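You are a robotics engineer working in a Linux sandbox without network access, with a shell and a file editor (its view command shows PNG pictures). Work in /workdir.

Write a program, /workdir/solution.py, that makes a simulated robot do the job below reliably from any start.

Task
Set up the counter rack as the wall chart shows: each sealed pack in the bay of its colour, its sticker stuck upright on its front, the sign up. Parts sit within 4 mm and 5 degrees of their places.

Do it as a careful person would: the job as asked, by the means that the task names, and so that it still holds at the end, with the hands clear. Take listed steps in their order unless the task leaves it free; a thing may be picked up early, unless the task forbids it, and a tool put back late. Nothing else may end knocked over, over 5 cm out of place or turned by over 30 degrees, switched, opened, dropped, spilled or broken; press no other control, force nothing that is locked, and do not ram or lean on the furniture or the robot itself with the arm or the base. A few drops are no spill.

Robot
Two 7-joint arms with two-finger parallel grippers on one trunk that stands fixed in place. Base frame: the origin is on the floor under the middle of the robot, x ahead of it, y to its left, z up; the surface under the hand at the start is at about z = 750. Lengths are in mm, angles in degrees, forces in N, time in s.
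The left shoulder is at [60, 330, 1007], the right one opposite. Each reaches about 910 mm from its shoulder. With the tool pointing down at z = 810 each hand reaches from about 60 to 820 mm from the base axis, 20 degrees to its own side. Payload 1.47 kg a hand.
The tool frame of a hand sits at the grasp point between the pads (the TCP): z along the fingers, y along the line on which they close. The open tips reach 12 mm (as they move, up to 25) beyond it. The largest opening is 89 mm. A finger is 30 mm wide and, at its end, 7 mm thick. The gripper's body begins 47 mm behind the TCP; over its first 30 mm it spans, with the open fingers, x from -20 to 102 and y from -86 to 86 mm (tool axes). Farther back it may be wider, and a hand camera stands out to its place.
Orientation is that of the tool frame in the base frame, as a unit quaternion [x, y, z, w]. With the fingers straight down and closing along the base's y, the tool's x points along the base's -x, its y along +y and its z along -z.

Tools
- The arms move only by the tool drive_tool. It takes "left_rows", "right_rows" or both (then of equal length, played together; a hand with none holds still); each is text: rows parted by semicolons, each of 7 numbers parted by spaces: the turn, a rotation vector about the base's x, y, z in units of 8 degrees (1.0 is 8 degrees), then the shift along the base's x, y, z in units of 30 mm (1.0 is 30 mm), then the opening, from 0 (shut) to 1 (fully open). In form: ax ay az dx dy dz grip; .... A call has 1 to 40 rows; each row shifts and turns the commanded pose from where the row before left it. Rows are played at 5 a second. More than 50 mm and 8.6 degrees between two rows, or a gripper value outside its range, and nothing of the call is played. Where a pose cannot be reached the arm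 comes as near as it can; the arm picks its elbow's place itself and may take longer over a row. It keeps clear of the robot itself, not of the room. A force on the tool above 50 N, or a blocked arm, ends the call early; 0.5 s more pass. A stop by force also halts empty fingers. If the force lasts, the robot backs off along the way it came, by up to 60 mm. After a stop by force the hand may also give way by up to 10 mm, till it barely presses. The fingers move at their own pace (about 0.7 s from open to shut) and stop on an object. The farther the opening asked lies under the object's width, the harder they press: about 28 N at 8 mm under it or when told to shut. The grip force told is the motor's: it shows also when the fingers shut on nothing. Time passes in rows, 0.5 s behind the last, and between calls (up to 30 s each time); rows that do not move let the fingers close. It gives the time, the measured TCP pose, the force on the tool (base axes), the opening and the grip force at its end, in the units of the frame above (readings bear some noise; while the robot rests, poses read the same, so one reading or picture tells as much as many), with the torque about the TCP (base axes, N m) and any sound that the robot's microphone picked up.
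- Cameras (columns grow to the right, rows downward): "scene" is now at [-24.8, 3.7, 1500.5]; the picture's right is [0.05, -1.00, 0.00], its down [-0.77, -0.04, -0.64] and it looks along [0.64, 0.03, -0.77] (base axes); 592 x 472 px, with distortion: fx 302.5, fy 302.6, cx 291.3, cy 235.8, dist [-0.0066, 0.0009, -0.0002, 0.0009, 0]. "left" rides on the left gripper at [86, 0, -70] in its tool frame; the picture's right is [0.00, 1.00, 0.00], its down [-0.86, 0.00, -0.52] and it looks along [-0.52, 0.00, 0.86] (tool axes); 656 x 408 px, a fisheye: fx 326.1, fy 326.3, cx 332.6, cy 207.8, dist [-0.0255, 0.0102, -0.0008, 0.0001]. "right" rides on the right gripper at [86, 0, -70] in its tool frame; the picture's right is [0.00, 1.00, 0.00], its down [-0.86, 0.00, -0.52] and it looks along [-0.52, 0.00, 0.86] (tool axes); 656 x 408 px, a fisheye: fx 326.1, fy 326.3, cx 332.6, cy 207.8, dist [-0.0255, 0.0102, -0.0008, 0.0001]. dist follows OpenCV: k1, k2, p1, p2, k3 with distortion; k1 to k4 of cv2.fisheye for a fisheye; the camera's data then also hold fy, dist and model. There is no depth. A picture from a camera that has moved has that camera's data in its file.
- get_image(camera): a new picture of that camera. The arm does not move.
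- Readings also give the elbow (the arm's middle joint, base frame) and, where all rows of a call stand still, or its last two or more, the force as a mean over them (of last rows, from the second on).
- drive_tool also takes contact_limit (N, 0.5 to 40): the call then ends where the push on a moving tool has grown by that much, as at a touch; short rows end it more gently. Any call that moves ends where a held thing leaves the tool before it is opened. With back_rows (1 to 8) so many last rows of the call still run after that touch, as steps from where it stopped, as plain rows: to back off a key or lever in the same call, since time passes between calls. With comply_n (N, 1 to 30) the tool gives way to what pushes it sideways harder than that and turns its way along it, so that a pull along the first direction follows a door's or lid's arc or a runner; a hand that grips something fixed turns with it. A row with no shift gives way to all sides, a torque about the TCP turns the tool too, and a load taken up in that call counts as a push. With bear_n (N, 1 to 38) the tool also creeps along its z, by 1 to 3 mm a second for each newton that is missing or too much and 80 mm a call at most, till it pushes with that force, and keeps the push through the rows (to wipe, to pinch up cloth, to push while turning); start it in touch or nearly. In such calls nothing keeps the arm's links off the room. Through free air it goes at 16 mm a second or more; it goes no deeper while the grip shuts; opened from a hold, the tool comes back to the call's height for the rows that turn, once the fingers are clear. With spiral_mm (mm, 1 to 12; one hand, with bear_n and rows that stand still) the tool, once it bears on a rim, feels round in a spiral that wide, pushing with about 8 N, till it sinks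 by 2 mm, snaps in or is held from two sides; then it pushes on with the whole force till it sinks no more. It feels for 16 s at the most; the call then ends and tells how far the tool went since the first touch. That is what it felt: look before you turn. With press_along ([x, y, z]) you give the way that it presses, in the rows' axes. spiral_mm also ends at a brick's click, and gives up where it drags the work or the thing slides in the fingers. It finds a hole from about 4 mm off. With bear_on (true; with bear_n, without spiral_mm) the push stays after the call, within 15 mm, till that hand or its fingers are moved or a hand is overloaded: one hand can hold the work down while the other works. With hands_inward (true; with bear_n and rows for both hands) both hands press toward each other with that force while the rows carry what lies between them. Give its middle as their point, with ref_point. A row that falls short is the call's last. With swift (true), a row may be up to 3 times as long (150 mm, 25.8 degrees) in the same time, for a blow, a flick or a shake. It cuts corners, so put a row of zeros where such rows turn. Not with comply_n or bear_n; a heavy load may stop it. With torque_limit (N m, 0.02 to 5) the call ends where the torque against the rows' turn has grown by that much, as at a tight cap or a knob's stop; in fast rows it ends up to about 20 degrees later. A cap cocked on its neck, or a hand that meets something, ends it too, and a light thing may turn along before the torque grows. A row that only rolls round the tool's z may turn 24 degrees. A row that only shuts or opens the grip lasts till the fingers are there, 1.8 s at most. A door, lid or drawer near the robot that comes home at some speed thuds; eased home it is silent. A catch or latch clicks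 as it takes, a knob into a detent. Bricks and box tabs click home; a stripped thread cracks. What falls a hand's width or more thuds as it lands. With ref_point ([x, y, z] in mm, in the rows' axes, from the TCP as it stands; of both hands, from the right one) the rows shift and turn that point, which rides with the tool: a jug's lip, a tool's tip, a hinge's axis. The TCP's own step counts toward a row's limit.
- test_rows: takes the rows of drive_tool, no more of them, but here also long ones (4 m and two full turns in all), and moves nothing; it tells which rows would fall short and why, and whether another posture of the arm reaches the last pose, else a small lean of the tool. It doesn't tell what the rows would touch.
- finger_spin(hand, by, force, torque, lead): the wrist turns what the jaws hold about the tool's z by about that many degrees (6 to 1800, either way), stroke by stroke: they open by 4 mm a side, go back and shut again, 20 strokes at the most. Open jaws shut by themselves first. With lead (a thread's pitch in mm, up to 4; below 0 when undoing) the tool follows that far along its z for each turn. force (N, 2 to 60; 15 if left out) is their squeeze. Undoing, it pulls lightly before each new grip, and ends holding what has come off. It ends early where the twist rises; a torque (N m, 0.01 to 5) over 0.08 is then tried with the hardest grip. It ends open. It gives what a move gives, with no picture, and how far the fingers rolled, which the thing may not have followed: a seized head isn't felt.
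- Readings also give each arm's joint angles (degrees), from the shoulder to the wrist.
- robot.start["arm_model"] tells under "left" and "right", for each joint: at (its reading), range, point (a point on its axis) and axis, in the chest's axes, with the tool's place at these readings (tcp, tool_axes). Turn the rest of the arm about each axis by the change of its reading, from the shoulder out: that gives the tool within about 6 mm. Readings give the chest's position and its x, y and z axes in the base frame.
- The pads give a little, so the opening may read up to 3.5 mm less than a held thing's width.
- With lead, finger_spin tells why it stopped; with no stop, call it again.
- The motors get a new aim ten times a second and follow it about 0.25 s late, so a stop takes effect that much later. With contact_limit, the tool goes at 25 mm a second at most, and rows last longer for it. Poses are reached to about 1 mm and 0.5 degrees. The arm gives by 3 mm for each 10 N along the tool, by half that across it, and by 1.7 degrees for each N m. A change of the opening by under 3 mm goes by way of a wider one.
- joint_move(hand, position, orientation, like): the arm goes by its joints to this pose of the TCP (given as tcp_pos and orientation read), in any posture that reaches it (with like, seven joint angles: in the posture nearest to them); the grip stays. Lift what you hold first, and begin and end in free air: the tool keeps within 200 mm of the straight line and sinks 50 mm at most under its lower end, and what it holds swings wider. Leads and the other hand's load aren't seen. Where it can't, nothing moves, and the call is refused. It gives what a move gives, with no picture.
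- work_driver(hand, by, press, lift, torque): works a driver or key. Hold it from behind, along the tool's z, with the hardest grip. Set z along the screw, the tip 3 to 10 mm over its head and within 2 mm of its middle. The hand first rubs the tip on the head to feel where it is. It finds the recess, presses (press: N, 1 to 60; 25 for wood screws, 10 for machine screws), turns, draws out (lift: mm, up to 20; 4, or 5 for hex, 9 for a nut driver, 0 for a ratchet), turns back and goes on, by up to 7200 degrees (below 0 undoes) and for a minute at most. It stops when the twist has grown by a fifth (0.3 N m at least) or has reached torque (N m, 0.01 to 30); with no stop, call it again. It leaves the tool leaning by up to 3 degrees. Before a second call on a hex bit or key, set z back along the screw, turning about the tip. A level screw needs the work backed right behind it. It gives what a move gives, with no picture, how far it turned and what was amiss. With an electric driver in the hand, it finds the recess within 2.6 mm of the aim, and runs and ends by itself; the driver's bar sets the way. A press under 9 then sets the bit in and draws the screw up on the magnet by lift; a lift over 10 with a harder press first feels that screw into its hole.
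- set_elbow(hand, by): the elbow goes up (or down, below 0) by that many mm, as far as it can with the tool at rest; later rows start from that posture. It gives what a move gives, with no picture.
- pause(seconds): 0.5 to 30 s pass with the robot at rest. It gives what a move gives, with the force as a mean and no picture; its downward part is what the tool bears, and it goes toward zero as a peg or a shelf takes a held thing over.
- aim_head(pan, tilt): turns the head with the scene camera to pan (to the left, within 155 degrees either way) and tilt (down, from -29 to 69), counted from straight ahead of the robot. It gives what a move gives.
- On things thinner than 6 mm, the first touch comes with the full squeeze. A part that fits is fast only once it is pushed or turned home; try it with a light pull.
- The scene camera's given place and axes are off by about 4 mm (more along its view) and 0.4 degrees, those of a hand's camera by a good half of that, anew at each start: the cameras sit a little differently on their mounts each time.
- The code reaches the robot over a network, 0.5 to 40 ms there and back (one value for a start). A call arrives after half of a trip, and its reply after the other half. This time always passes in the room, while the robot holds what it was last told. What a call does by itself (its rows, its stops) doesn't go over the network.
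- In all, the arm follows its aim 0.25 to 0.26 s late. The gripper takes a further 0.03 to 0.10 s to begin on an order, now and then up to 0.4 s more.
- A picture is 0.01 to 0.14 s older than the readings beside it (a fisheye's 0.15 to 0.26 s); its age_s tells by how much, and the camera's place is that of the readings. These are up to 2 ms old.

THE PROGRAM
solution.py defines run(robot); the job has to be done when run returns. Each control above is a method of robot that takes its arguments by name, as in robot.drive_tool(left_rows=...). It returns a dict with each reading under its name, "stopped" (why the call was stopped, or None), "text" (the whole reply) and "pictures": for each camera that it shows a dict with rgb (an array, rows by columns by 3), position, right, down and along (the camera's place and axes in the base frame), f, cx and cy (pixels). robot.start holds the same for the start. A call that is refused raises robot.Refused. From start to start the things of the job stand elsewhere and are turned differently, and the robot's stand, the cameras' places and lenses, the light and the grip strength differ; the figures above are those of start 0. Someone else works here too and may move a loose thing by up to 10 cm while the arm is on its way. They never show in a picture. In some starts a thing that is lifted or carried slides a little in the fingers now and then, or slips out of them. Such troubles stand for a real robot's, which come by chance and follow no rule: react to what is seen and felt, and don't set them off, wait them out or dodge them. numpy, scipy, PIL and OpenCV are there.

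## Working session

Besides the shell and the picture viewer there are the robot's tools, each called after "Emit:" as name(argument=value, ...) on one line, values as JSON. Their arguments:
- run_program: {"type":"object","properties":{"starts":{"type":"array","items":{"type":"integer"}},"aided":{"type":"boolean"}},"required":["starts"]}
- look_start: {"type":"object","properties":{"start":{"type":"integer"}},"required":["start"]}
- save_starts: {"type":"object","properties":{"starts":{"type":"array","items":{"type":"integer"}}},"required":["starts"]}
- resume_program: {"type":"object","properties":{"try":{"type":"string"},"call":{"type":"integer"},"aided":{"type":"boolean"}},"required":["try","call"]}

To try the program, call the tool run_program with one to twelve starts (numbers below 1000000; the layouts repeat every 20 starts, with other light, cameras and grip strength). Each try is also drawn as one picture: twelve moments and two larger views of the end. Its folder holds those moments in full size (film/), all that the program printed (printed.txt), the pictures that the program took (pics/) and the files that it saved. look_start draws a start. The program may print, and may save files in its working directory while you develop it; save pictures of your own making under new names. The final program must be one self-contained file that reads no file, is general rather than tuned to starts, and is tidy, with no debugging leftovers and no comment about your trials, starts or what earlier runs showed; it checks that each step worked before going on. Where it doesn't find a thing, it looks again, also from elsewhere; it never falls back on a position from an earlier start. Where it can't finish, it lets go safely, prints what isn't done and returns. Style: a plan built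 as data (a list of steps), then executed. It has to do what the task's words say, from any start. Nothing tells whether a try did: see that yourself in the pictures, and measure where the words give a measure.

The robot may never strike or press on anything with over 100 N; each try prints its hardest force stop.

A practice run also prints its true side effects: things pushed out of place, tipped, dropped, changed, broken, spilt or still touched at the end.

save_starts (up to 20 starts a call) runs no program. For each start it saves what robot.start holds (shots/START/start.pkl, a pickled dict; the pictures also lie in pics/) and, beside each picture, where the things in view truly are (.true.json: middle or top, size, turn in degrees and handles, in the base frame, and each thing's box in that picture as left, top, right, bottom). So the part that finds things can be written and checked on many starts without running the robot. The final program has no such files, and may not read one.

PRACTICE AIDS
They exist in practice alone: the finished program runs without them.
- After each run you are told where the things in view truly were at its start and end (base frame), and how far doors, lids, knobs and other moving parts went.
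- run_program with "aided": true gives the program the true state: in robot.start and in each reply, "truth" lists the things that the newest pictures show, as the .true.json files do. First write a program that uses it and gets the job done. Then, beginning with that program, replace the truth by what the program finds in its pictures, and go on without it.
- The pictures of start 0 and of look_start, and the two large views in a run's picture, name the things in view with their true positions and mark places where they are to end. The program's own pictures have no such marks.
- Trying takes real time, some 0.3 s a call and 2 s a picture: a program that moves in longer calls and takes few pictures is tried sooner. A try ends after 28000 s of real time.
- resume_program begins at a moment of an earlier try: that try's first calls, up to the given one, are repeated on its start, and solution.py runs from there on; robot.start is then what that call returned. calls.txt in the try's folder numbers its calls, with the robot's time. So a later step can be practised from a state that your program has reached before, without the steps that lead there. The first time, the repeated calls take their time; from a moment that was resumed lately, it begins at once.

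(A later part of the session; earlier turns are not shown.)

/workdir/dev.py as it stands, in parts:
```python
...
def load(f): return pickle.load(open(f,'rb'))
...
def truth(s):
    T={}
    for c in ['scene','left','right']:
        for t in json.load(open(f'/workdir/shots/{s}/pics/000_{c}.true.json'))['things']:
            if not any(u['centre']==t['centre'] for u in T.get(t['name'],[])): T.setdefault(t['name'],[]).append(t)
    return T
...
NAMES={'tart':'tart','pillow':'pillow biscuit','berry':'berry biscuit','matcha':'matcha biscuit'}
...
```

```bash
cd /workdir && cat src/d_control.py devtail.py x_common.py x10.py
```

```text
# ---------------------------------------------------------------- moving the arms

class Trouble(Exception):
    """A step can't go on as planned."""


class Kinematics:
    def __init__(self, start, side):
        model = start["arm_model"][side]
        chest = Pose(start["chest position"], np.transpose(start["chest axes"]))
        self.home, self.limits = np.array(model["at"]), np.array(model["range"])
        self.points = chest(model["point"])
        self.axes = np.array([unit(chest.R @ axis) for axis in model["axis"]])
        self.tool = chest * Pose(model["tcp"], np.transpose(model["tool_axes"]))

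    def forward(self, joints):
        """The tool's pose, a point on each joint's axis, and the axes."""
        turns = Rotation.from_rotvec(self.axes * (joints - self.home)[:, None], degrees=True).as_matrix()
        R, p, points, axes = np.eye(3), np.zeros(3), [], []
        for step, point, axis in zip(turns, self.points, self.axes):
            points.append(R @ point + p)
            axes.append(R @ axis)
            R, p = R @ step, points[-1] - R @ step @ point
        return Pose(p, R) * self.tool, np.array(points), np.array(axes)

    def inverse(self, goal, joints):
        """The joint angles near the given ones that reach the goal, or None. A shift of 300 mm counts as a radian."""
        for _ in range(30):
            tool, points, axes = self.forward(joints)
            miss = np.r_[(goal.p - tool.p) / 300, np.radians(rotvec(goal.R @ tool.R.T))]
            if np.linalg.norm(miss) < 0.002:
                return joints
            jacobian = np.vstack([np.cross(axes, tool.p - points).T / 300, axes.T])
            step = np.degrees(jacobian.T @ np.linalg.solve(jacobian @ jacobian.T + 1e-3 * np.eye(6), miss))
            joints = np.clip(joints + step * min(1, 30 / abs(step).max()), self.limits[:, 0] + 2, self.limits[:, 1] - 2)
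        return None

    def strain(self, joints):
        """Grows near the joints' limits, with a stretched arm or wrist, and with a low elbow or wrist."""
        play = np.minimum(joints - self.limits[:, 0], self.limits[:, 1] - joints)
        elbow, wrist = self.forward(joints)[1][3:5, 2] - TABLE
        lacks = np.r_[25 - play, 0.7 * (60 - joints[3]), 0.7 * (20 - abs(joints[5])), (350 - elbow) / 5, (190 - wrist) / 2]
        return np.sum(np.maximum(0, lacks) ** 2) / 10 + abs(joints[2]) / 15

    def posture(self, path, now=None):
        """The easiest joint angles for path[0] from which the rest of the path can be followed, and their cost."""
        to_goal = path[0].p - self.points[0]
        bearing = np.degrees(np.arctan2(to_goal[1], to_goal[0])) * np.sign(self.axes[0][2])
        best = None, np.inf
        for swivel in (0, 50, -50):
            for roll in (-110, 0, 110):
                first = joints = self.inverse(path[0], np.array([bearing + swivel, -10, -0.8 * swivel, 110, 0, 70, roll]))
                cost = 0
                for goal in path:
                    joints = None if joints is None else self.inverse(goal, joints)
                    cost = np.inf if joints is None else max(cost, self.strain(joints))
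                if now is not None and cost < np.inf:
                    cost += abs(first - now).max() / 25
                if cost < best[1]:
                    best = first, cost
        return best


class Hand:
    def __init__(self, robot, side, readings):
        self.robot, self.side, self.readings = robot, side, readings
        self.arm = Kinematics(robot.start, side)
        self.aim, self.opening = self.pose, FULL_OPENING
        self.mount_error = Pose()

    def _read(self, name):
        return np.array(self.readings[f"{self.side}_{name}"], float)

    pose = property(lambda self: Pose(self._read("tcp_pos"), Rotation.from_quat(self._read("orientation")).as_matrix()))
    joints = property(lambda self: self._read("joint angles"))
    force = property(lambda self: self._read("wrist_force"))
    width = property(lambda self: float(self._read("grip_width")))

    def _note(self, reply, goal):
        self.readings.update(reply)
        distance, angle = self.pose.gap(goal)
        on_course = not reply["stopped"] and distance < 6 and angle < 3
        self.aim = goal if on_course else self.pose
        return on_course

    def _rows(self, goals, step, swing):
        rows, last = [], self.aim
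        for goal in goals:
            shift, spin = goal.p - last.p, rotvec(goal.R @ last.R.T)
            count = int(max(1, np.ceil(np.linalg.norm(shift) / step), np.ceil(np.linalg.norm(spin) / swing)))
            rows += [([*(spin / count / 8), *(shift / count / 30)], Pose(last.p + shift * k, Rotation.from_rotvec(
                spin * k, degrees=True).as_matrix() @ last.R)) for k in np.arange(1, count + 1) / count]
            last = goal
        return rows

    def drive(self, *goals, step=25.0, swing=6.0, rest=1, **options):
        """Goes straight from goal to goal, `step` mm a row at most. Tells whether it arrived."""
        rows = self._rows(goals, step, swing)
        rows += [([0] * 6, goals[-1] if goals else self.aim)] * rest
        grip = self.opening / FULL_OPENING
        for first in range(0, len(rows), 40):
            batch = rows[first:first + 40]
            text = ";".join(" ".join(f"{v:.5f}" for v in (*row, grip)) for row, _ in batch)
            if not self._note(self.robot.drive_tool(**{f"{self.side}_rows": text}, **options), batch[-1][1]):
                return False
        return True

    def move(self, *goals, **options):
        if not self.drive(*goals, **options):
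            raise Trouble(f"the {self.side} hand didn't arrive ({self.readings['stopped'] or 'out of reach'})")

    def settle(self, goal, within=0.4):
        """Takes out what is left between the hand and a goal that is near."""
        for _ in range(3):
            distance, angle = self.pose.gap(goal)
            if distance < within and angle < 0.35:
                break
            self.move(Pose(self.aim.p + goal.p - self.pose.p, goal.R @ self.pose.R.T @ self.aim.R), rest=2)

    def grip(self, opening):
        self.opening = float(np.clip(opening, 0, FULL_OPENING))
        self.drive(rest=3)

    def travel(self, *path):
        """Goes through free air to path[0], in a posture from which the rest of the path can be driven."""
        joints, _ = self.arm.posture(path, self.joints)
        if joints is None:
            raise Trouble(f"out of the {self.side} arm's reach")
        goal = path[0]
        try:
            reply = self.robot.joint_move(hand=self.side, position=goal.p.tolist(), like=joints.tolist(),
                                          orientation=Rotation.from_matrix(goal.R).as_quat().tolist())
        except self.robot.Refused as refusal:
            raise Trouble(f"the {self.side} arm can't go there ({refusal})")
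        if not self._note(reply, goal):
            raise Trouble(f"the {self.side} hand didn't arrive ({reply['stopped']})")

    def picture(self):
        self.readings.update(self.robot.pause(seconds=0.5))
        return self.robot.get_image(camera=self.side)["pictures"][self.side]

    def look(self):
        return View(self.picture(), self.mount_error)


import pickle
np.set_printoptions(suppress=True,precision=1,linewidth=200)
ARM={'arm_model': {'left': {'at': [84.39, -39.23, -46.37, 117.51, -27.32, 91.63, -135.56], 'range': [[-175.0, 175.0], [-116.0, 118.0], [-175.0, 175.0], [-3.0, 181.0], [-175.0, 175.0], [-95.0, 178.0], [-175.0, 175.0]], 'point': [[60.0, 330.0, 0.0], [60.0, 330.0, 0.0], [41.9, 514.4, 227.0], [82.4, 490.2, 249.9], [350.3, 277.3, 328.7], [350.3, 277.3, 328.7], [404.7, 224.1, 231.8]], 'axis': [[0.0, 0.0, -1.0], [0.9952, 0.0978, 0.0], [0.0618, -0.6294, -0.7746], [0.6318, 0.6255, -0.4578], [-0.7138, 0.6997, -0.0292], [0.7, 0.7142, 0.0011], [-0.0013, -0.0002, 1.0]], 'slides': [False, False, False, False, False, False, False], 'tcp': [404.9, 224.2, 82.0], 'tool_axes': [[-1.0, -0.0003, -0.0013], [-0.0003, 1.0, 0.0002], [0.0013, 0.0002, -1.0]]}, 'right': {'at': [23.55, -0.13, 4.54, 106.92, 0.01, 73.2, -151.91], 'range': [[-175.0, 175.0], [-116.0, 118.0], [-175.0, 175.0], [-3.0, 181.0], [-175.0, 175.0], [-95.0, 178.0], [-175.0, 175.0]], 'point': [[60.0, -330.0, 0.0], [60.0, -330.0, 0.0], [59.4, -330.3, 293.0], [105.7, -305.5, 293.1], [414.8, -140.6, 268.3], [414.8, -140.6, 268.3], [481.8, -104.9, 171.3]], 'axis': [[0.0, 0.0, 1.0], [-0.3996, 0.9167, 0.0], [-0.0021, -0.0009, 1.0], [-0.4708, 0.8822, -0.0002], [0.8446, 0.4507, -0.289], [-0.4708, 0.8823, -0.0001], [0.0001, -0.0001, -1.0]], 'slides': [False, False, False, False, False, False, False], 'tcp': [481.8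, -104.9, 21.5], 'tool_axes': [[-1.0, 0.0001, -0.0001], [0.0001, 1.0, -0.0001], [0.0001, -0.0001, -1.0]]}}, 'chest position': [-0.0, 0.0, 1006.9], 'chest axes': [[1.0, -0.0002, 0.0], [0.0002, 1.0, 0.0], [0.0, 0.0, 1.0]]}
class Spy:
    def __init__(s,r):
        s.r=r; s.start=dict(r.start); s.Refused=r.Refused; s.truth={}; s.n=0; s.last=dict(r.start); s.verbose=True; s.tag=''
        s.resumed='arm_model' not in s.start or s.start.get('clock',1)>0
        if 'arm_model' not in s.start: s.start.update(ARM)
        s.upd(r.start)
    def upd(s,rep):
        T={}
        for t in rep.get('truth') or []: T.setdefault(t['name'],[]).append(t)
        s.truth.update(T); s.last.update(rep)
    def __getattr__(s,name):
        def f(**k):
            rep=getattr(s.r,name)(**k); s.n+=1; s.upd(rep)
            if name=='get_image':
                c=k['camera']; pickle.dump((rep['pictures'][c],rep.get('truth'),{a:b for a,b in s.last.items() if a!='pictures'}),open('%03d%s.pkl'%(s.n,s.tag),'wb')); s.tag=''
            elif name not in('pause','test_rows','aim_head') and s.verbose:
                h=k.get('hand') or ('left' if 'left_rows' in k else 'right')
                snd=[l for l in rep['text'].split('\n') if 'sound' in l or 'heard' in l]
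                print('  #%d'%s.n,name[:5],h[0],rep[h+'_tcp_pos'],'F',rep[h+'_wrist_force'],'T',rep[h+'_torque'],'w',rep[h+'_grip_width'],rep[h+'_grip_force'],(rep['stopped'] or '')[:60],*snd, np.round(rep[h+'_joint angles']).astype(int) if name=='joint_move' else '')
            return rep
        return f
    def T(s,name,i=0):
        t=s.truth[name][i]; return flat(*t['centre'],t['yaw'])
    def show(s,*names):
        for n in names:
            for t in s.truth.get(n,[]): print('   TRUE',n,t['centre'],t['size'],t['yaw'],t['tilt'],t['foot_top_z'])
def snap(h,tag=''):
    h.robot.tag='_'+tag; return h.look()
NAMES={'tart':'tart','pillow':'pillow biscuit','berry':'berry biscuit','matcha':'matcha biscuit'}
DOWN=axes_from(-Z,Y)
SLOPE=Pose((0,21.1,92.5),turn(X,60))
BAYS={'tart':-120,'pillow':-40,'berry':40,'matcha':120}
def setup(robot):
    r=Spy(robot); rd=dict(r.start); L,R=Hand(r,'left',rd),Hand(r,'right',rd)
    for h in (L,R):
        if not r.resumed: h.mount_error=mount_error_from(r.start['pictures'][h.side],h.width)[0]
        else: h.opening=h.width if h.width>1.5 else 0
    if 'counter rack' not in r.truth: r.get_image(camera='scene')
    rack=r.T('counter rack').shifted(-46*Z)
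    return r,L,R,rack
def park(h): h.travel(Pose((330,560*(1 if h.side=='left' else -1),1080),DOWN))
def pack_grasp(tilt=30,s0=-8,h=10):
    z=np.array([0,-np.sin(np.radians(tilt)),-np.cos(np.radians(tilt))])
    return Pose(np.array([0,s0,h-13])-tip_reach(55)*z,axes_from(z,-X))
def do_pack(r,L,rack,k):
    name='sealed %s pack'%NAMES[k]; P=r.T(name); G=pack_grasp(); g=P*G
    print('==',k,G.x)
    L.opening=66
    L.travel(g.shifted(150*Z),g); L.move(g*Pose(-50*Z)); snap(L,k+'a'); r.show(name)
    g=r.T(name)*G
    L.move(g*Pose(-50*Z)); L.settle(g*Pose(-50*Z))
    L.move(g,step=8,contact_limit=5); L.grip(48); L.move(g.shifted(170*Z))
    snap(L,k+'b'); r.show(name)
    place=lambda up,out:rack*SLOPE*Pose((BAYS[k],-26+up,13+out))*G
    L.travel(place(120,60),place(0,0)); L.move(place(30,10)); L.move(place(26,1.7)); L.settle(place(26,1.7)); snap(L,k+'c'); r.show(name)
    L.drive(place(-3,1.7),step=4,contact_limit=3)
    print('in slope',((rack*SLOPE).inverse()*L.pose*G.inverse()).p)
    L.grip(64); L.move(L.aim*Pose(-60*Z),step=12); snap(L,k+'d'); r.show(name,'counter rack')
    print('true in slope',(rack*SLOPE).inverse()(r.T(name).p))
    L.move(L.aim.shifted(100*Z))
def cam_pose(target,dist,along,right):
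    a=unit(along); R=axes_from(a,np.cross(a,right))
    return Pose(np.asarray(target)-a*dist,R)*MOUNT.inverse()
def sticker_pose(r,k): return r.T(NAMES[k]+' sticker')*Pose(R=turn(X,60))
def pinch(lean=0,deep=11,side=1):
    z=turn(X,lean)@-Y
    return Pose(np.array([0,22-deep,0])-tip_reach(0)*z,axes_from(z,side*-Z))
def st_rep(r,R,F,k,tag,L=None):
    snap(R,k+tag)
    if L: snap(L,k+tag)
    t=r.truth[NAMES[k]+' sticker'][0]; pk=r.truth['sealed %s pack'%NAMES[k]][0]
    print(tag,'sticker',F.inverse()(t['centre']),t['yaw'],t['tilt'],'| pack',F.inverse()(pk['centre']),pk['tilt'],'| tip',F.inverse()(R.pose((0,0,24.4))),r.last['right_wrist_force'],R.width)
def st_pick(r,R,k,lean,deep,front=1.0):
    name=NAMES[k]+' sticker'
    S=sticker_pose(r,k); g=S*Pose((0,0,front))*pinch(lean,deep,-1)
    R.opening=20
    R.travel(g*Pose(-100*Z),g); R.move(g*Pose(-30*Z)); R.move(g,step=6); R.grip(0); print('pinch',r.last['right_wrist_force'],R.width); snap(R,k+'pinch'); r.show(name)
    R.move(g.shifted(S.z*20-S.y*3),step=3); R.move(R.aim.shifted(120*Z)); snap(R,k+'held'); r.show(name,'sticker stand')
    t=r.truth[name][0]; H=R.pose.inverse()*r.T(name)*Pose(R=turn(X,t['tilt'])); print('in hand',H.p,H.y,R.width)
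    return H
def tip_pose(F,th,y,h):
    z=turn(X,th)@-Y
    return F*Pose(np.array([0,y,h])-tip_reach(0)*z,axes_from(z,Z))
def transit(h,*path,height=1060):
    up=lambda p:p.shifted(max(0,height-p.p[2])*Z)
    if h.aim.p[2]<height-2: h.move(up(h.aim),step=40)
    h.travel(up(path[0]),*path)
    if path[0].p[2]<height-2: h.move(path[0],step=40)
def post_grasp(th=45,d=35):
    s,c=np.sin(np.radians(th)),np.cos(np.radians(th)); z=np.array([0,c,-s])
    return Pose(np.array([0,7-(15*s+2),85-d])-tip_reach(14)*z,axes_from(z,-X))
def lying(c,yaw):
    return Pose(c,axes_from(turn(Z,yaw)@X,-Z))
def sign_grasp(tilt=0,u=0,side=1,deep=22):
    z=turn(Y,tilt)@-Z
    return Pose(np.array([u,0,26-deep])-tip_reach(23)*z,axes_from(z,-side*Y))
STRIP=44/3
def pinch2(rho=20,deep=11.5,ux=5):
    z=turn(Z,-rho)@-Y
    return Pose(np.array([ux,STRIP-deep+15*np.sin(np.radians(rho)),0])-24.4*z,axes_from(z,Z))
def tab(F,th,hh):
    return F*Pose((0,-STRIP/2+np.sqrt(STRIP**2-min(hh,7)**2)-max(0,hh-7)*0.55,hh),turn(X,th))
def presser(F,u,y,h=0):
    al,az=np.radians([60,-15]); a=np.array([-np.sin(al)*np.cos(az),-np.sin(al)*np.sin(az),np.cos(al)])
    R=axes_from(-a,np.cross(a,Z))
    if R[2,0]<0: R=R@turn(Z,180)
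    return F*Pose(np.array([u,y,h])-R@[-15,0,24.4],R)
def trial(r,L,R,rack,k,th,bear=3):
    print('=====',k,'th',th); name=NAMES[k]+' sticker'; G=pinch2()
    S=sticker_pose(r,k); g=S*Pose((0,STRIP/2,0.7),turn(X,30))*G
    R.opening=20
    R.travel(g*Pose(-100*Z),g); R.move(g*Pose(-30*Z)); R.move(g,step=6); R.grip(0); print('pinch',r.last['right_wrist_force'],R.width); snap(R,k+'pinch'); r.show(name)
    R.move(g.shifted(S.z*20-S.y*3),step=3); R.move(R.aim.shifted(120*Z)); snap(R,k+'held'); r.show(name,'sticker stand')
    t=r.truth[name][0]; H=(R.pose*G.inverse()).inverse()*r.T(name)*Pose(R=turn(X,t['tilt'])); print('in tab frame',H.p+(0,STRIP/2,0),rotvec(H.R))
    G=Pose(-(H.p+(0,STRIP/2,0))*(1,1,0))*G
    F=rack*SLOPE*Pose((BAYS[k],-28.8+1,26))
    L.opening=0; P=presser(F,-6,-15.5)
    back=P.shifted(12*F.z)*Pose(-110*Z)
    L.travel(back.shifted(60*Z),back,P); L.move(back)
    R.travel((tab(F,th,50)*G).shifted(40*Z),tab(F,th,6)*G,(tab(F,th,6)*G).shifted(25*F.y)); R.move(tab(F,th,30)*G); snap(L,k+'L0')
    R.move(tab(F,th,20)*G,tab(F,th,7)*G,step=3); st_rep(r,R,F,k,'laid')
    print(r.test_rows(left_rows=' '.join(map(str,[0,0,0,*((P.p-L.aim.p)/30),0])))['text'][:400])
    L.move(P.shifted(12*F.z)*Pose(-20*Z)); L.move(P.shifted(12*F.z),P.shifted(3*F.z),step=4); st_rep(r,R,F,k,'near',L)
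    L.drive(rest=10,bear_n=bear,press_along=(-F.z).tolist(),bear_on=True); print('L',(P.inverse()(L.pose.p))@P.R.T@F.R,L.force); st_rep(r,R,F,k,'press',L)
    R.grip(8); st_rep(r,R,F,k,'open')
    R.move(R.aim.shifted(6*F.y+1*F.z),step=2); st_rep(r,R,F,k,'back1'); print(r.last['left_wrist_force'])
    R.move(R.aim.shifted(16*F.y),step=3); st_rep(r,R,F,k,'back2',L); print(r.last['left_wrist_force'])
    R.move(R.aim*Pose(-80*Z)); R.travel(Pose((450,-350,1050),DOWN))
    L.aim=L.pose; h=(P.inverse()(L.pose.p)@P.R.T@F.z)
    for y in (0,15):
        L.move(L.aim.shifted(4*F.z),presser(F,-2,y,h+4),step=5)
        L.drive(rest=10,bear_n=bear,press_along=(-F.z).tolist()); L.aim=L.pose; print('dab',y,L.force,(P.inverse()(L.pose.p))@P.R.T@F.R)
    L.move(L.aim.shifted(12*F.z),back); st_rep(r,L,F,k,'done'); r.show('counter rack')
    L.move(back.shifted(80*Z))
    return abs(F.inverse()(r.T(NAMES[k]+' sticker').p)[2])<10
def run(robot):
    r,L,R,rack=setup(robot); r.verbose=False
    park(L)
    r.get_image(camera='scene')
    trial(r,L,R,rack,'berry',40) and trial(r,L,R,rack,'pillow',40) and trial(r,L,R,rack,'tart',45)
```

```bash
cd /workdir && cat x12.py x13.py x14.py dev.py mk.sh py tmp/p1.py; ls runs; ls runs/023_start20 runs/023_start20/* | head -40
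```

```text
def drag(r,h,c,top,along,by,name,n=3):
    h.grip(0); g=Pose((c[0],c[1],top+24.4),axes_from(-Z,along))
    transit(h,g.shifted(40*Z),g); h.move(g.shifted(4*Z),step=10)
    h.drive(rest=8,bear_n=n); h.aim=h.pose; print('touch',h.pose.p[2]-24.4-top,h.force)
    h.drive(h.aim.shifted(by),step=4,bear_n=n); h.aim=h.pose; print('dragged',h.pose.p-g.p,h.force)
    h.move(h.aim.shifted(10*Z),h.aim.shifted(80*Z)); snap(h,'drag'); r.show(name)
def do_post(r,h,o,rack,Q,u,tag):
    G=post_grasp(); g=Q*G; h.opening=30
    transit(h,g.shifted(60*Z),g); h.grip(30); snap(h,tag+'a')
    h.move(g.shifted(20*Z)); h.move(g,step=6,contact_limit=5); h.grip(0); h.move(g.shifted(60*Z),step=15); snap(h,tag+'b'); r.show('sign post')
    at=lambda z:rack*Pose((u,44.3,z+85))*G
    transit(h,at(140),at(10),height=1130); snap(h,tag+'c'); r.show('sign post')
    h.move(at(55)); snap(h,tag+'d'); r.show('sign post')
    h.drive(at(5),step=4,contact_limit=5); print('depth',(rack.inverse()*h.pose*G.inverse()).p-85*Z); snap(h,tag+'e'); r.show('sign post')
    h.grip(30); h.move(h.aim*Pose(-50*Z),step=12); snap(h,tag+'f'); r.show('sign post','counter rack')
    for i in range(len(r.truth['sign post'])): print(rack.inverse()(r.T('sign post',i).p))
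    transit(h,Pose((330,560*(1 if h.side=='left' else -1),1080),DOWN))
def run(robot):
    r,L,R,rack=setup(robot); r.verbose=True
    r.get_image(camera='scene'); r.show('sign post','shop sign','counter rack','sealed matcha biscuit pack')
    P=r.T('sealed matcha biscuit pack')
    drag(r,L,P((0,-15,0)),776,Y,np.array([-70,10,0]),'sealed matcha biscuit pack')
    drag(r,L,(476,121),764,turn(Z,84.8)@X,np.array([-50,0,0]),'sign post')
    c=[t['centre'] for t in r.truth['sign post'] if t['centre'][2]<770][0]
    print(c)
    do_post(r,L,R,rack,lying(c,84.8),120,'p1')
    r.get_image(camera='scene')
    S=r.T('shop sign'); R.grip(60)
    transit(R,Pose(S.p+(0,0,200),DOWN)); snap(R,'sign0')
    g=S*Pose((0,0,26-22+tip_reach(23)),axes_from(-Z,-Y))
    print(g.R)
    R.grip(40)
    transit(R,g.shifted(60*Z),g); snap(R,'sign1')
    R.move(g,step=8,contact_limit=5); R.grip(0); R.move(g.shifted(60*Z),step=15); snap(R,'sign2'); r.show('shop sign')
    R.move(g.shifted(300*Z))
def run(robot):
    r,L,R,rack=setup(robot); r.verbose=True
    r.get_image(camera='scene'); r.show('shop sign')
    S=r.T('shop sign'); G=sign_grasp(45,0,-1,28); print(G.R)
    if G.x[2]<0: G=sign_grasp(45,0,1,28)
    at=lambda z:rack*Pose((0,45,z+26))*G
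    g=S*G
    R.grip(42); L.grip(89)
    transit(R,g.shifted(70*Z),g,at(200),at(150)); snap(R,'sign1')
    R.move(g.shifted(35*Z)); R.move(g,step=8,contact_limit=5); R.grip(0); R.move(g.shifted(60*Z),step=15); snap(R,'sign2'); r.show('shop sign')
    R.move(g.shifted(215*Z)); R.move(at(215),step=25); snap(R,'s215')
    R.move(at(195)); snap(R,'s195'); r.show('shop sign')
    L.travel(cam_pose(rack((-20,45,150)),300,rack.R@(0.25,1,-0.35),Y)); snap(L,'front')
    R.drive(at(140),step=3,contact_limit=5); print('depth',(rack.inverse()*R.pose*G.inverse()).p-26*Z); snap(R,'sdown'); r.show('shop sign','sign post')
    R.aim=R.pose
    R.drive(rest=10,bear_n=8,press_along=[0,0,-1]); print('depth',(rack.inverse()*R.pose*G.inverse()).p-26*Z); R.aim=R.pose
    R.grip(45); R.move(R.aim.shifted(60*Z)); snap(R,'sdone'); snap(L,'ldone'); r.show('shop sign','sign post','counter rack')
    print(rack.inverse()(r.T('shop sign').p))
    transit(R,Pose((330,-560,1080),DOWN),height=1080)
    r.get_image(camera='scene')
def run(robot):
    r,L,R,rack=setup(robot); r.verbose=False
    pickle.dump(robot.start,open('start.pkl','wb'))
    transit(R,Pose((440,-300,1070),DOWN),height=1040); snap(R,'R1')
    park(R)
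    transit(L,Pose((440,320,1070),DOWN),height=1040); snap(L,'L1')
    L.travel(Pose((440,30,1070),DOWN)); snap(L,'L2')
    park(L)
    r.aim_head(pan=0,tilt=50); r.tag='_S'; r.get_image(camera='scene')
    if robot.start['left_tcp_pos'][0]%1>0.75:
        t=r.test_rows(left_rows='0 0 0 1 0 0 1; 0 0 0 30 0 0 1'); print({k:v for k,v in t.items() if not k.startswith(('left_','right_')) and k!='truth'})
        t=r.test_rows(left_rows='0 0 0 1 0 0 1'); print(t['text'])
import pickle,sys,glob,os,json
for f in sorted(glob.glob('/workdir/src/[a-y]_*.py')): exec(compile(open(f).read(),f,'exec'))
np.set_printoptions(suppress=True,precision=2,linewidth=170)
def load(f): return pickle.load(open(f,'rb'))
def start(s): return load(f'/workdir/shots/{s}/start.pkl')
def mounts(s):
    st=start(s); return {h:mount_error_from(st['pictures'][h],st[h+'_grip_width'])[0] for h in ('left','right')}
def save(f,im,gain=1.0): cv2.imwrite(f,cv2.cvtColor(np.clip(im*float(gain),0,255).astype(np.uint8),cv2.COLOR_RGB2BGR))
def gridview(v,T,a0,a1,b0,b1,res=0.25,step=10,gain=1.5,label=''):
    a=np.arange(a0,a1,res)+res/2; b=np.arange(b1,b0,-res)-res/2
    P=T(np.stack(np.broadcast_arrays(a[None,:],b[:,None],0),-1))
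    im=v.sample(v.rgb,v.project(P),cv2.INTER_CUBIC)
    im=np.clip(im*float(gain),0,255).astype(np.uint8); ov=im.copy()
    for a in range(int(np.ceil(a0/step))*step,int(a1)+1,step):
        x=int(round((a-a0)/res-.5)); cv2.line(ov,(x,0),(x,im.shape[0]),(0,255,255),1)
    for b in range(int(np.ceil(b0/step))*step,int(b1)+1,step):
        y=int(round((b1-b)/res-.5)); cv2.line(ov,(0,y),(im.shape[1],y),(0,255,255),1)
    im=cv2.addWeighted(im,0.75,ov,0.25,0)
    for a in range(int(np.ceil(a0/step/2))*step*2,int(a1)+1,step*2):
        cv2.putText(im,str(a),(int((a-a0)/res)-8,im.shape[0]-3),0,0.38,(255,255,0),1)
    for b in range(int(np.ceil(b0/step/2))*step*2,int(b1)+1,step*2):
        cv2.putText(im,str(b),(0,int((b1-b)/res)+4),0,0.38,(255,255,0),1)
    cv2.putText(im,label,(30,14),0,0.5,(255,255,255),1)
    return im
def tile(ims,cols):
    h=max(i.shape[0] for i in ims); w=max(i.shape[1] for i in ims)
    ims=[np.pad(i,((0,h-i.shape[0]),(0,w-i.shape[1]),(0,0))) for i in ims]
    while len(ims)%cols: ims.append(ims[0]*0)
    return np.vstack([np.hstack(ims[i:i+cols]) for i in range(0,len(ims),cols)])
def overlay(v,segs,k=2,gain=1.4,crop=None,flip=True,col=(0,255,255)):
    im=np.clip(cv2.resize(v.rgb,None,fx=k,fy=k,interpolation=cv2.INTER_CUBIC)*gain,0,255).astype(np.uint8); U=[]
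    for a,b in segs:
        uv=(v.project(np.linspace(a,b,12))+.5)*k-.5; U.append(uv)
        cv2.polylines(im,[np.round(np.clip(uv,-5000,5000)*8).astype(np.int32)],False,col,1,cv2.LINE_AA,3)
    if crop and U:
        U=np.vstack(U); lo=np.maximum(U.min(0)-crop,0).astype(int); hi=(U.max(0)+crop).astype(int); im=im[lo[1]:hi[1],lo[0]:hi[0]]
    return np.ascontiguousarray(im[::-1,::-1]) if flip else im
def segs_of(T,e): return [(T(m-h*.8),T(m+h*.8)) for m,h in zip(e.middle,e.half)]
def tri(obs):
    A=np.zeros((3,3)); B=np.zeros(3)
    for v,uv in obs:
        d=v.rays(uv); M=np.eye(3)-np.outer(d,d); A+=M; B+=M@v.pose.p
    P=np.linalg.solve(A,B)
    return P,np.array([np.linalg.norm(v.project(P)-uv) for v,uv in obs])
def truth(s):
    T={}
    for c in ['scene','left','right']:
        for t in json.load(open(f'/workdir/shots/{s}/pics/000_{c}.true.json'))['things']:
            if not any(u['centre']==t['centre'] for u in T.get(t['name'],[])): T.setdefault(t['name'],[]).append(t)
    return T
def tpose(t): return flat(*t['centre'],t['yaw'])
NAMES={'tart':'tart','pillow':'pillow biscuit','berry':'berry biscuit','matcha':'matcha biscuit'}
def survey(s):
    D=glob.glob(f'/workdir/runs/*_start{s}/start.pkl')[0][:-10]; st=load(D+'/start.pkl')
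    M={h:mount_error_from(st['pictures'][h],st[h+'_grip_width'])[0] for h in ('left','right')}; M['scene']=Pose()
    out={}; T={}
    for tag,h in (('L1','left'),('L2','left'),('R1','right'),('S','scene')):
        p,t,rd=load(glob.glob(f'{D}/*_{tag}.pkl')[0]); out[tag]=(p,M[h],h,rd)
        for x in t or []:
            if not any(np.linalg.norm(np.subtract(u['centre'],x['centre']))<5 for u in T.get(x['name'],[])): T.setdefault(x['name'],[]).append(x)
    return out,T
def _rays(self, pixels):
    xy = (np.asarray(pixels, float) - self.centre) / self.focal
    radius = np.linalg.norm(xy, axis=-1, keepdims=True) + 1e-9
    angle = radius
    for _ in range(6):
        angle = radius / (self._bend(angle) if self.fisheye else 1 + self.dist[0] * angle ** 2)
    angle = angle if self.fisheye else np.arctan(angle)
    return np.concatenate([xy / radius * np.sin(angle), np.cos(angle)], -1) @ self.pose.R.T
View.rays=_rays
def rpose(rd,h): return Pose(rd[h+'_tcp_pos'],Rotation.from_quat(rd[h+'_orientation']).as_matrix())
def mkview(p,M,h,rd,W=GREY):
    v=View(p,M,W)
    if h=='scene': return v
    w=rd[h+'_grip_width']; return v.without([b.carried(rpose(rd,h)) for b in finger_solids(w)+body_solids(w)[:4]])
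def sviews(s):
    o,T=survey(s); W={h:mkview(*o[t]).table_colour() for h,t in (('left','L2'),('right','R1'),('scene','S'))}
    return {t:mkview(*o[t],W[o[t][2]]) for t in o},T
#!/bin/bash
cd /workdir
if [ -z "$1" ]; then cat src/[a-z]_*.py > solution.py; else cat src/[a-z]_*.py devtail.py "$@" > solution.py; fi
python3 -m py_compile solution.py
#!/bin/bash
cd /workdir; PYTHONPATH=/workdir:$PYTHONPATH exec python3 "$@"
exec(open('dev.py').read())
import time
def err(p,t,sym=360,dz=0):
    q=tpose(t); d=q.inverse()(p.p)[:2]; y=(np.degrees(np.arctan2(p.x[1],p.x[0]))-t['yaw']+sym/2)%sym-sym/2
    return '(%.1f %.1f %.1f)'%(*d,y)
def rep(th,views,T,name,sym=360,n=1):
    t0=time.time(); c=th.pattern.search(views,WORK_AREA,TABLE+th.height,th.spacing,th.yaws); o=[]
    for k,(l,p) in enumerate(c[:n+1]):
        q,f=th.confirm(views,p); ts=T.get(name,[])
        t=min(ts,key=lambda t:np.linalg.norm(q.p[:2]-t['centre'][:2])) if ts else None
        o.append('%.2f/%.2f%s'%(l,f,err(q,t,sym) if t and k<n else ''))
    print('  %-8s'%th.name[:8],*o,end=''); return th.confirm(views,c[0][1])[0]
for s in map(int,sys.argv[1:]):
    V,T=sviews(s); vs=[V[t] for t in ('L1','L2','R1')]; t0=time.time(); print(s)
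    rack=Rack(); rack.pose=rep(rack,vs,T,'counter rack'); rack.read_bays(vs); print(' ',list(rack.bays.values()),end=' ')
    for v in (vs,vs[:1],vs[1:2],vs[2:]):
        p,f=rack.fit(v,rack.pose); print('%.2f'%f,err(p,T['counter rack'][0]),end=' ')
    print()
    ws=[v.without(rack.solids()) for v in vs]
    for fl in FLAVOURS: rep(Pack(fl),ws,T,'sealed %s pack'%NAMES[fl.name])
    print()
    rep(Post(),ws,T,'sign post',1e-9,2); rep(Sign(),ws,T,'shop sign',180); st=Stand(); st.pose=rep(st,ws,T,'sticker stand'); rep(Bowl(),ws,T,'weighing bowl',1e-9); print()
    for fl in FLAVOURS:
        k=Sticker(fl); p,l=k.seek(ws[2:],[st.pose*st.liner*Pose((x,y,0)) for x in range(-90,91,2) for y in (-3,0,3)])
        p,f=k.fit(ws[2:],p,(4,4,0,0,0,0)); print('  %s %.2f/%.2f'%(fl.name,l,f),(p.p-T[NAMES[fl.name]+' sticker'][0]['centre']).round(1),end='')
    print('  %.1fs'%(time.time()-t0))
002_start1
003_start1
004_start2
005_start19
006_start2
007_start2
008_start2
009_start2
010_start2
011_start2
012_start2
013_start2
014_start2
015_start2
016_start2
017_start2
018_start2
019_start2
020_start2
021_start2
022_start2
023_start20
023_start21
023_start22
023_start23
023_start24
023_start25
023_start26
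023_start27
023_start28
023_start29
runs/023_start20/003_R1.pkl
runs/023_start20/007_L1.pkl
runs/023_start20/010_L2.pkl
runs/023_start20/013_S.pkl
runs/023_start20/calls.txt
runs/023_start20/film.png
runs/023_start20/printed.txt
runs/023_start20/solution.py
runs/023_start20/start.pkl

runs/023_start20:
003_R1.pkl
007_L1.pkl
010_L2.pkl
013_S.pkl
calls.txt
film
film.png
pics
printed.txt
solution.py
start.pkl

runs/023_start20/film:
00_0s.png
01_0s.png
02_9s.png
03_9s.png
04_19s.png
05_19s.png
06_27s.png
07_27s.png
08_28s.png
09_28s.png
10_28s.png
11_28s.png

runs/023_start20/pics:
000_left.json
000_left.png
```

View /workdir/start0/pics/000_scene.png

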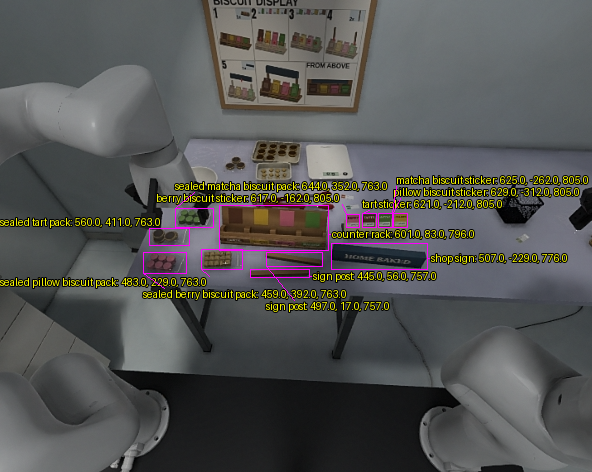

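```bash
cd /workdir && ./py - <<'E'
exec(open('dev.py').read())
names=set()
for s in range(20):
    T=truth(s); names|=set(T)
    f=lambda n:' '.join('%d,%d,%d'%(t['centre'][0],t['centre'][1],t['yaw']) for t in T.get(n,[]))
    print(s,'R',f('counter rack'),'| P',*[f('sealed %s pack'%NAMES[k]) for k in NAMES],'| po',f('sign post'),'| S',f('shop sign'),'| st',f('sticker stand'),'| B',f('weighing bowl'))
print(names)
T=truth(0)
for n in T:
    for t in T[n][:1]: print(n,t['centre'],t['size'])
print(json.load(open('shots/0/pics/000_scene.true.json')).keys())
E
```

```text
0 R 601,83,-91 | P 560,411,-176 483,229,-173 459,392,175 644,352,177 | po 445,56,-131 497,17,-143 | S 507,-229,-94 | st  | B 
1 R 515,51,-87 | P 461,412,-175 357,243,-175 364,408,20 548,329,177 | po 369,18,-132 409,81,-135 | S 374,-226,-85 | st 481,-253,-82 | B 
2 R 576,125,-88 | P 516,441,-179 454,294,-180 424,449,171 598,403,178 | po 385,109,-142 476,121,-134 | S 423,-123,-104 | st 560,-220,-97 | B 
3 R 534,38,-89 | P 469,369,-176 371,193,60 355,370,12 548,303,178 | po 344,-41,-116 414,-13,-122 | S 389,-290,-97 | st 492,-284,-108 | B 670,320,-90
4 R 676,18,-89 | P 613,355,-180 538,181,-153 539,370,-180 693,311,-8 | po 504,12,-120 566,14,-130 | S 627,-302,-89 | st  | B 
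5 R 574,-42,-93 | P 505,312,-167 430,144,15 414,303,-177 598,253,178 | po 398,-51,-119 468,-49,-125 | S 435,-297,-95 | st 559,-345,-109 | B 
6 R 671,-26,-93 | P 609,282,-178 529,126,-172 517,297,-174 691,296,175 | po 492,-83,-134 564,-42,-133 | S 515,-322,-99 | st 621,-361,-79 | B 
7 R 628,-66,-92 | P 539,254,174 482,109,125 451,254,-178 647,232,180 | po 458,-147,-132 517,-62,-123 | S 539,-393,-84 | st 668,-396,-90 | B 
8 R 613,-59,-80 | P 555,292,179 474,142,177 462,292,166 641,209,-179 | po 430,-39,-114 477,-18,-116 | S 452,-318,-81 | st 603,-352,-126 | B 
9 R 565,-1,-82 | P 516,318,178 436,141,-175 425,274,-177 592,279,-179 | po 386,-19,-139 430,-40,-113 | S 439,-293,-90 | st 542,-341,-67 | B 
10 R 632,70,-88 | P 570,402,179 489,257,-127 487,420,180 645,333,-178 | po 454,29,-145 518,8,-129 | S 512,-239,-69 | st  | B 770,370,-90
11 R 510,74,-97 | P 472,373,-177 369,237,-173 379,417,178 548,353,178 | po 341,71,-142 395,67,-138 | S 358,-174,-81 | st 488,-253,-84 | B 670,370,-90
12 R 688,-26,-90 | P 596,268,-179 543,131,112 516,297,175 692,232,-176 | po 520,-40,-135 580,-44,-121 | S 535,-274,-109 | st  | B 
13 R 571,-8,-86 | P 515,270,-179 414,161,172 406,313,174 600,242,-178 | po 400,-87,-129 466,-63,-123 | S 466,-331,-89 | st 563,-342,-92 | B 720,270,-90
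14 R 527,-38,-93 | P 457,295,-179 386,138,-175 358,306,19 544,258,-179 | po 343,-26,-128 428,-34,-125 | S 378,-326,107 | st 557,-339,-100 | B 
15 R 668,-33,-88 | P 604,270,-178 521,153,73 513,323,176 692,216,-180 | po 486,-88,-122 547,-80,-120 | S 608,-356,-99 | st  | B 
16 R 601,-17,-92 | P 555,243,168 463,126,-170 458,309,-170 649,279,-180 | po 448,-36,-120 506,-45,-123 | S 447,-271,-85 | st 586,-364,-73 | B 770,270,-90
17 R 522,-2,-85 | P 435,340,-175 379,200,155 353,356,-176 543,280,-180 | po 359,19,-131 421,-39,-113 | S 388,-279,-93 | st 494,-291,-106 | B 670,320,-90
18 R 677,69,-90 | P 609,400,-12 518,258,173 505,399,170 698,353,178 | po 496,72,-116 547,60,-125 | S 543,-177,-73 | st 694,-221,-97 | B 
19 R 578,-3,-90 | P 512,293,-178 435,158,138 422,314,175 593,249,171 | po 414,-16,-117 462,-27,-121 | S 439,-272,-75 | st 584,-330,-102 | B 720,270,-90
{'weighing bowl', 'berry biscuit sticker', 'sign post', 'tart label', 'sealed tart pack', 'matcha biscuit sticker', 'sealed pillow biscuit pack', 'counter rack', 'sticker stand', 'tart sticker', 'shop sign', 'pillow biscuit sticker', 'tongs', 'sealed berry biscuit pack', 'backing paper', 'mix label', 'sealed matcha biscuit pack'}
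counter rack [601.0, 83.0, 796.0] [328.0, 118.0, 92.0]
sealed tart pack [560.0, 411.0, 763.0] [56.0, 114.0, 26.0]
tart sticker [621.0, -212.0, 805.0] [40.0, 44.0, 0.0]
sealed pillow biscuit pack [483.0, 229.0, 763.0] [56.0, 114.0, 26.0]
pillow biscuit sticker [629.0, -312.0, 805.0] [40.0, 44.0, 0.0]
sealed berry biscuit pack [459.0, 392.0, 763.0] [56.0, 114.0, 26.0]
berry biscuit sticker [617.0, -162.0, 805.0] [40.0, 44.0, 0.0]
sealed matcha biscuit pack [644.0, 352.0, 763.0] [56.0, 114.0, 26.0]
matcha biscuit sticker [625.0, -262.0, 805.0] [40.0, 44.0, 0.0]
sign post [445.0, 56.0, 757.0] [14.0, 14.0, 170.0]
shop sign [507.0, -229.0, 776.0] [263.0, 23.0, 52.0]
dict_keys(['time_s', 'things'])
```

```bash
cd /workdir && cat runs/022_start2/printed.txt | head -60; cat runs/016_start2/printed.txt | head -50
```

```text
   TRUE shop sign [423.0, -123.0, 776.0] [263.0, 23.0, 52.0] -104.0 0 [750.0, 802.0]
[[-0.7  0.  -0.7]
 [ 0.   1.   0. ]
 [ 0.7  0.  -0.7]]
  #2 drive r [329.7, -559.9, 1079.7] F [-0.5, -0.6, -0.1] T [0.01, 0.03, 0.0] w 42.0 0.1  
  #3 drive l [330.3, 559.9, 1080.2] F [0.6, 0.0, -0.4] T [-0.03, 0.03, 0.01] w 88.9 0.0  
  #4 joint r [419.0, -140.5, 1060.0] F [0.5, 0.2, 0.0] T [0.01, 0.03, -0.02] w 42.0 0.1  [  8 -30   1 141  50  59 -90]
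  #5 drive r [416.7, -139.8, 862.5] F [-0.1, 1.0, 0.3] T [0.0, -0.01, -0.03] w 42.0 0.0  
  #8 drive r [417.8, -138.7, 828.9] F [0.1, 0.2, -0.1] T [-0.05, 0.01, 0.04] w 42.0 0.1  
  #9 drive r [418.4, -139.6, 791.6] F [0.5, -0.8, 0.7] T [0.0, -0.01, 0.02] w 42.0 0.1  
  #10 drive r [418.3, -139.9, 790.6] F [-0.4, 0.6, -0.8] T [-0.02, 0.05, 0.01] w 23.2 27.9  
  #11 drive r [418.5, -140.9, 849.9] F [0.2, 0.3, -2.0] T [0.0, 0.02, -0.02] w 23.2 27.4  
   TRUE shop sign [423.0, -124.0, 836.0] [263.0, 23.0, 52.0] -104.0 0 [810.0, 862.0]
  #14 drive r [417.0, -141.5, 1006.3] F [-0.5, 0.9, -2.2] T [0.01, -0.01, -0.02] w 23.2 27.9  
  #15 drive r [619.9, 111.5, 1004.7] F [0.0, 0.9, -0.7] T [-0.04, -0.03, 0.01] w 23.2 27.7  
  #18 drive r [620.4, 110.6, 985.9] F [-0.9, 0.2, -1.6] T [-0.01, -0.02, -0.04] w 23.2 27.6  
   TRUE shop sign [620.0, 128.0, 971.0] [263.0, 23.0, 52.0] -88.0 0 [944.0, 998.0]
  #21 joint l [451.1, 185.4, 998.1] F [-1.4, -0.4, 0.4] T [0.0, 0.02, 0.01] w 88.9 0.1  [-19 -44  44 156  56  26 152]
  #24 drive r [622.9, 109.4, 954.1] F [0.7, -0.1, 0.0] T [0.1, 0.0, 0.0] w 23.2 27.7 stopped in row 14 (right hand): the force on the tool change 
depth [ -0.5  46.3 162.5]
   TRUE shop sign [622.0, 127.0, 940.0] [263.0, 23.0, 52.0] -88.0 0 [914.0, 966.0]
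   TRUE sign post [617.0, 246.0, 847.0] [14.0, 14.0, 170.0] 2.0 180 [762.0, 932.0]
   TRUE sign post [626.0, 7.0, 847.0] [14.0, 14.0, 170.0] 2.0 180 [762.0, 932.0]
  #27 drive r [622.7, 109.4, 954.0] F [-0.2, 0.3, 6.0] T [-0.03, 0.03, -0.01] w 23.2 27.5  
depth [ -0.5  46.3 162.4]
  #28 drive r [622.6, 109.4, 954.1] F [1.0, 0.1, -1.4] T [0.01, 0.01, -0.01] w 45.1 0.1  
  #29 drive r [621.9, 110.6, 1007.7] F [-0.3, 0.2, 0.0] T [-0.02, 0.04, 0.0] w 45.1 0.0  
Traceback (most recent call last):
  File "solution.py", line 544, in run
    R.grip(45); R.move(R.aim.shifted(60*Z)); snap(R,'sdone'); snap(L,'ldone'); r.show('shop sign','sign post','counter rack')
                ~~~~~~^^^^^^^^^^^^^^^^^^^^^
  File "solution.py", line 393, in move
    raise Trouble(f"the {self.side} hand didn't arrive ({self.readings['stopped'] or 'out of reach'})")
<run_path>.Trouble: the right hand didn't arrive (out of reach)
===== berry th 40
pinch [-0.5, -0.6, 0.5] 0.6
   TRUE berry biscuit sticker [565.0, -145.0, 806.0] [40.0, 44.0, 0.0] -97.0 62 [786.0, 827.0]
   TRUE berry biscuit sticker [555.0, -142.0, 932.0] [40.0, 44.0, 0.0] -97.0 90 [910.0, 955.0]
   TRUE sticker stand [560.0, -220.0, 780.0] [204.0, 56.0, 59.0] -97.0 0 [750.0, 809.0]
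in tab frame [-0.2 -1.4 -0. ] [ 0.1 -0.1  0.1]
laid sticker [ 0.2 -2.2  6.9] -89.0 79 | pack [ -0.1  -1.  -13.2] 60 | tip [ 5.5 13.1 12.9] [0.4, 0.7, 1.3] 0.6
every row is in reach
near sticker [ 0.2 -2.2  6.9] -89.0 79 | pack [ -0.1  -1.  -13.2] 60 | tip [ 5.5 13.1 12.9] [-0.3, -0.6, -0.5] 0.6
L [ 0.4 -0.  -0.4] [-3.5  0.5  2.2]
press sticker [ 0.2 -2.2  6.9] -89.0 87 | pack [ -0.1  -0.5 -14. ] 60 | tip [ 5.7 13.  12.9] [0.8, 0.4, 0.1] 0.6
open sticker [ 0.3 -1.7  6.1] -88.0 81 | pack [ -0.1  -0.5 -14. ] 60 | tip [ 5.6 13.  13.1] [-0.3, 0.0, 0.4] 7.9
back1 sticker [ 0.3 -1.2  5.2] -89.0 75 | pack [ -0.1  -0.5 -14. ] 60 | tip [ 5.3 18.4 13.3] [0.2, 0.5, -0.5] 7.9
[-2.8, 0.2, 1.8]
back2 sticker [0.5 0.4 0.4] -87.0 63 | pack [ -0.1  -0.5 -14. ] 60 | tip [ 6.  33.7 13.5] [0.1, 0.0, 1.1] 7.9
[-3.3, 0.7, 1.6]
dab 0 [-2.4  0.1  1.2] [ 5.3 15.1 -0.5]
dab 15 [-2.3 -1.4  0.3] [ 3.1 29.7 -0.5]
done sticker [ 0.5  0.1 -1. ] -87.0 60 | pack [ -0.1  -0.5 -14. ] 60 | tip [-91.9   7.6  79.5] [0.3, -0.5, 0.4] 0.0
   TRUE counter rack [576.0, 125.0, 796.0] [328.0, 118.0, 92.0] -88.0 0 [750.0, 842.0]
===== pillow th 40
pinch [0.8, -0.5, -0.2] 0.4
   TRUE pillow biscuit sticker [548.0, -294.0, 806.0] [40.0, 44.0, 0.0] -97.0 61 [786.0, 826.0]
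   TRUE pillow biscuit sticker [533.0, -292.0, 930.0] [40.0, 44.0, 0.0] -97.0 90 [908.0, 952.0]
   TRUE sticker stand [560.0, -220.0, 780.0] [204.0, 56.0, 59.0] -97.0 0 [750.0, 809.0]
in tab frame [ 0.7 -1.   0.6] [ 0.1 -0.1  0.1]
laid sticker [ 0.2 -1.8  6.3] -88.0 79 | pack [ -1.1  -0.6 -13.9] 60 | tip [ 4.9 13.3 12.3] [0.7, 0.3, -1.0] 0.4
every row is in reach
near sticker [ 0.2 -1.8  6.3] -88.0 79 | pack [ -1.1  -0.6 -13.9] 60 | tip [ 4.9 13.3 12.3] [0.5, 0.0, -0.3] 0.4
L [ 0.4  0.3 -0.3] [-4.3  0.   2.2]
press sticker [ 0.2 -1.8  6.3] -88.0 88 | pack [ -1.1  -0.6 -13.9] 60 | tip [ 4.9 13.1 12.4] [-0.8, 0.3, -0.3] 0.4
open sticker [ 0.3 -1.3  5.4] -88.0 81 | pack [ -1.1  -0.6 -13.9] 60 | tip [ 4.9 13.2 12.4] [0.5, 0.6, 0.2] 7.9
back1 sticker [ 0.3 -0.8  4.5] -88.0 77 | pack [ -1.1  -0.6 -13.9] 60 | tip [ 4.  18.6 14.1] [0.0, 0.6, 0.0] 7.9
[-2.3, -0.3, 2.0]
back2 sticker [0.4 0.2 2.8] -88.0 71 | pack [ -1.1  -0.6 -13.9] 60 | tip [ 4.6 34.4 14.4] [0.2, 0.0, 0.7] 7.9
[-2.5, -0.9, 1.9]
dab 0 [-2.7 -0.3  1.1] [ 4.6 15.2 -0.2]
dab 15 [-3.1  0.5  2.6] [ 4.7 30.3 -0.3]
done sticker [ 0.5  0.8 -0.3] -88.0 60 | pack [ -1.1  -0.6 -13.9] 60 | tip [-91.9   7.9  78.4] [0.1, -0.4, 0.4] 0.0
   TRUE counter rack [576.0, 125.0, 796.0] [328.0, 118.0, 92.0] -88.0 0 [750.0, 842.0]
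===== tart th 45
pinch [-0.1, 0.6, -0.1] 0.3
   TRUE tart sticker [558.0, -194.0, 805.0] [40.0, 44.0, 0.0] -97.0 68 [784.0, 826.0]
   TRUE tart sticker [548.0, -194.0, 933.0] [40.0, 44.0, 0.0] -97.0 90 [911.0, 955.0]
   TRUE sticker stand [560.0, -220.0, 780.0] [204.0, 56.0, 59.0] -97.0 0 [750.0, 809.0]
in tab frame [-1.3 -1.1 -0.2] [-0.  -0.  -0.2]
laid sticker [ 1.1 -2.4  7.3] -88.0 81 | pack [ -1.2  -0.7 -13.7] 60 | tip [ 7.3 12.6 13.3] [0.6, 0.1, 0.0] 0.3
every row is in reach
near sticker [ 1.1 -2.4  7.3] -88.0 81 | pack [ -1.2  -0.7 -13.7] 60 | tip [ 7.3 12.6 13.3] [0.2, -0.2, 0.2] 0.3
L [ 0.8 -0.3  0. ] [-0.8  0.2  0.9]
```

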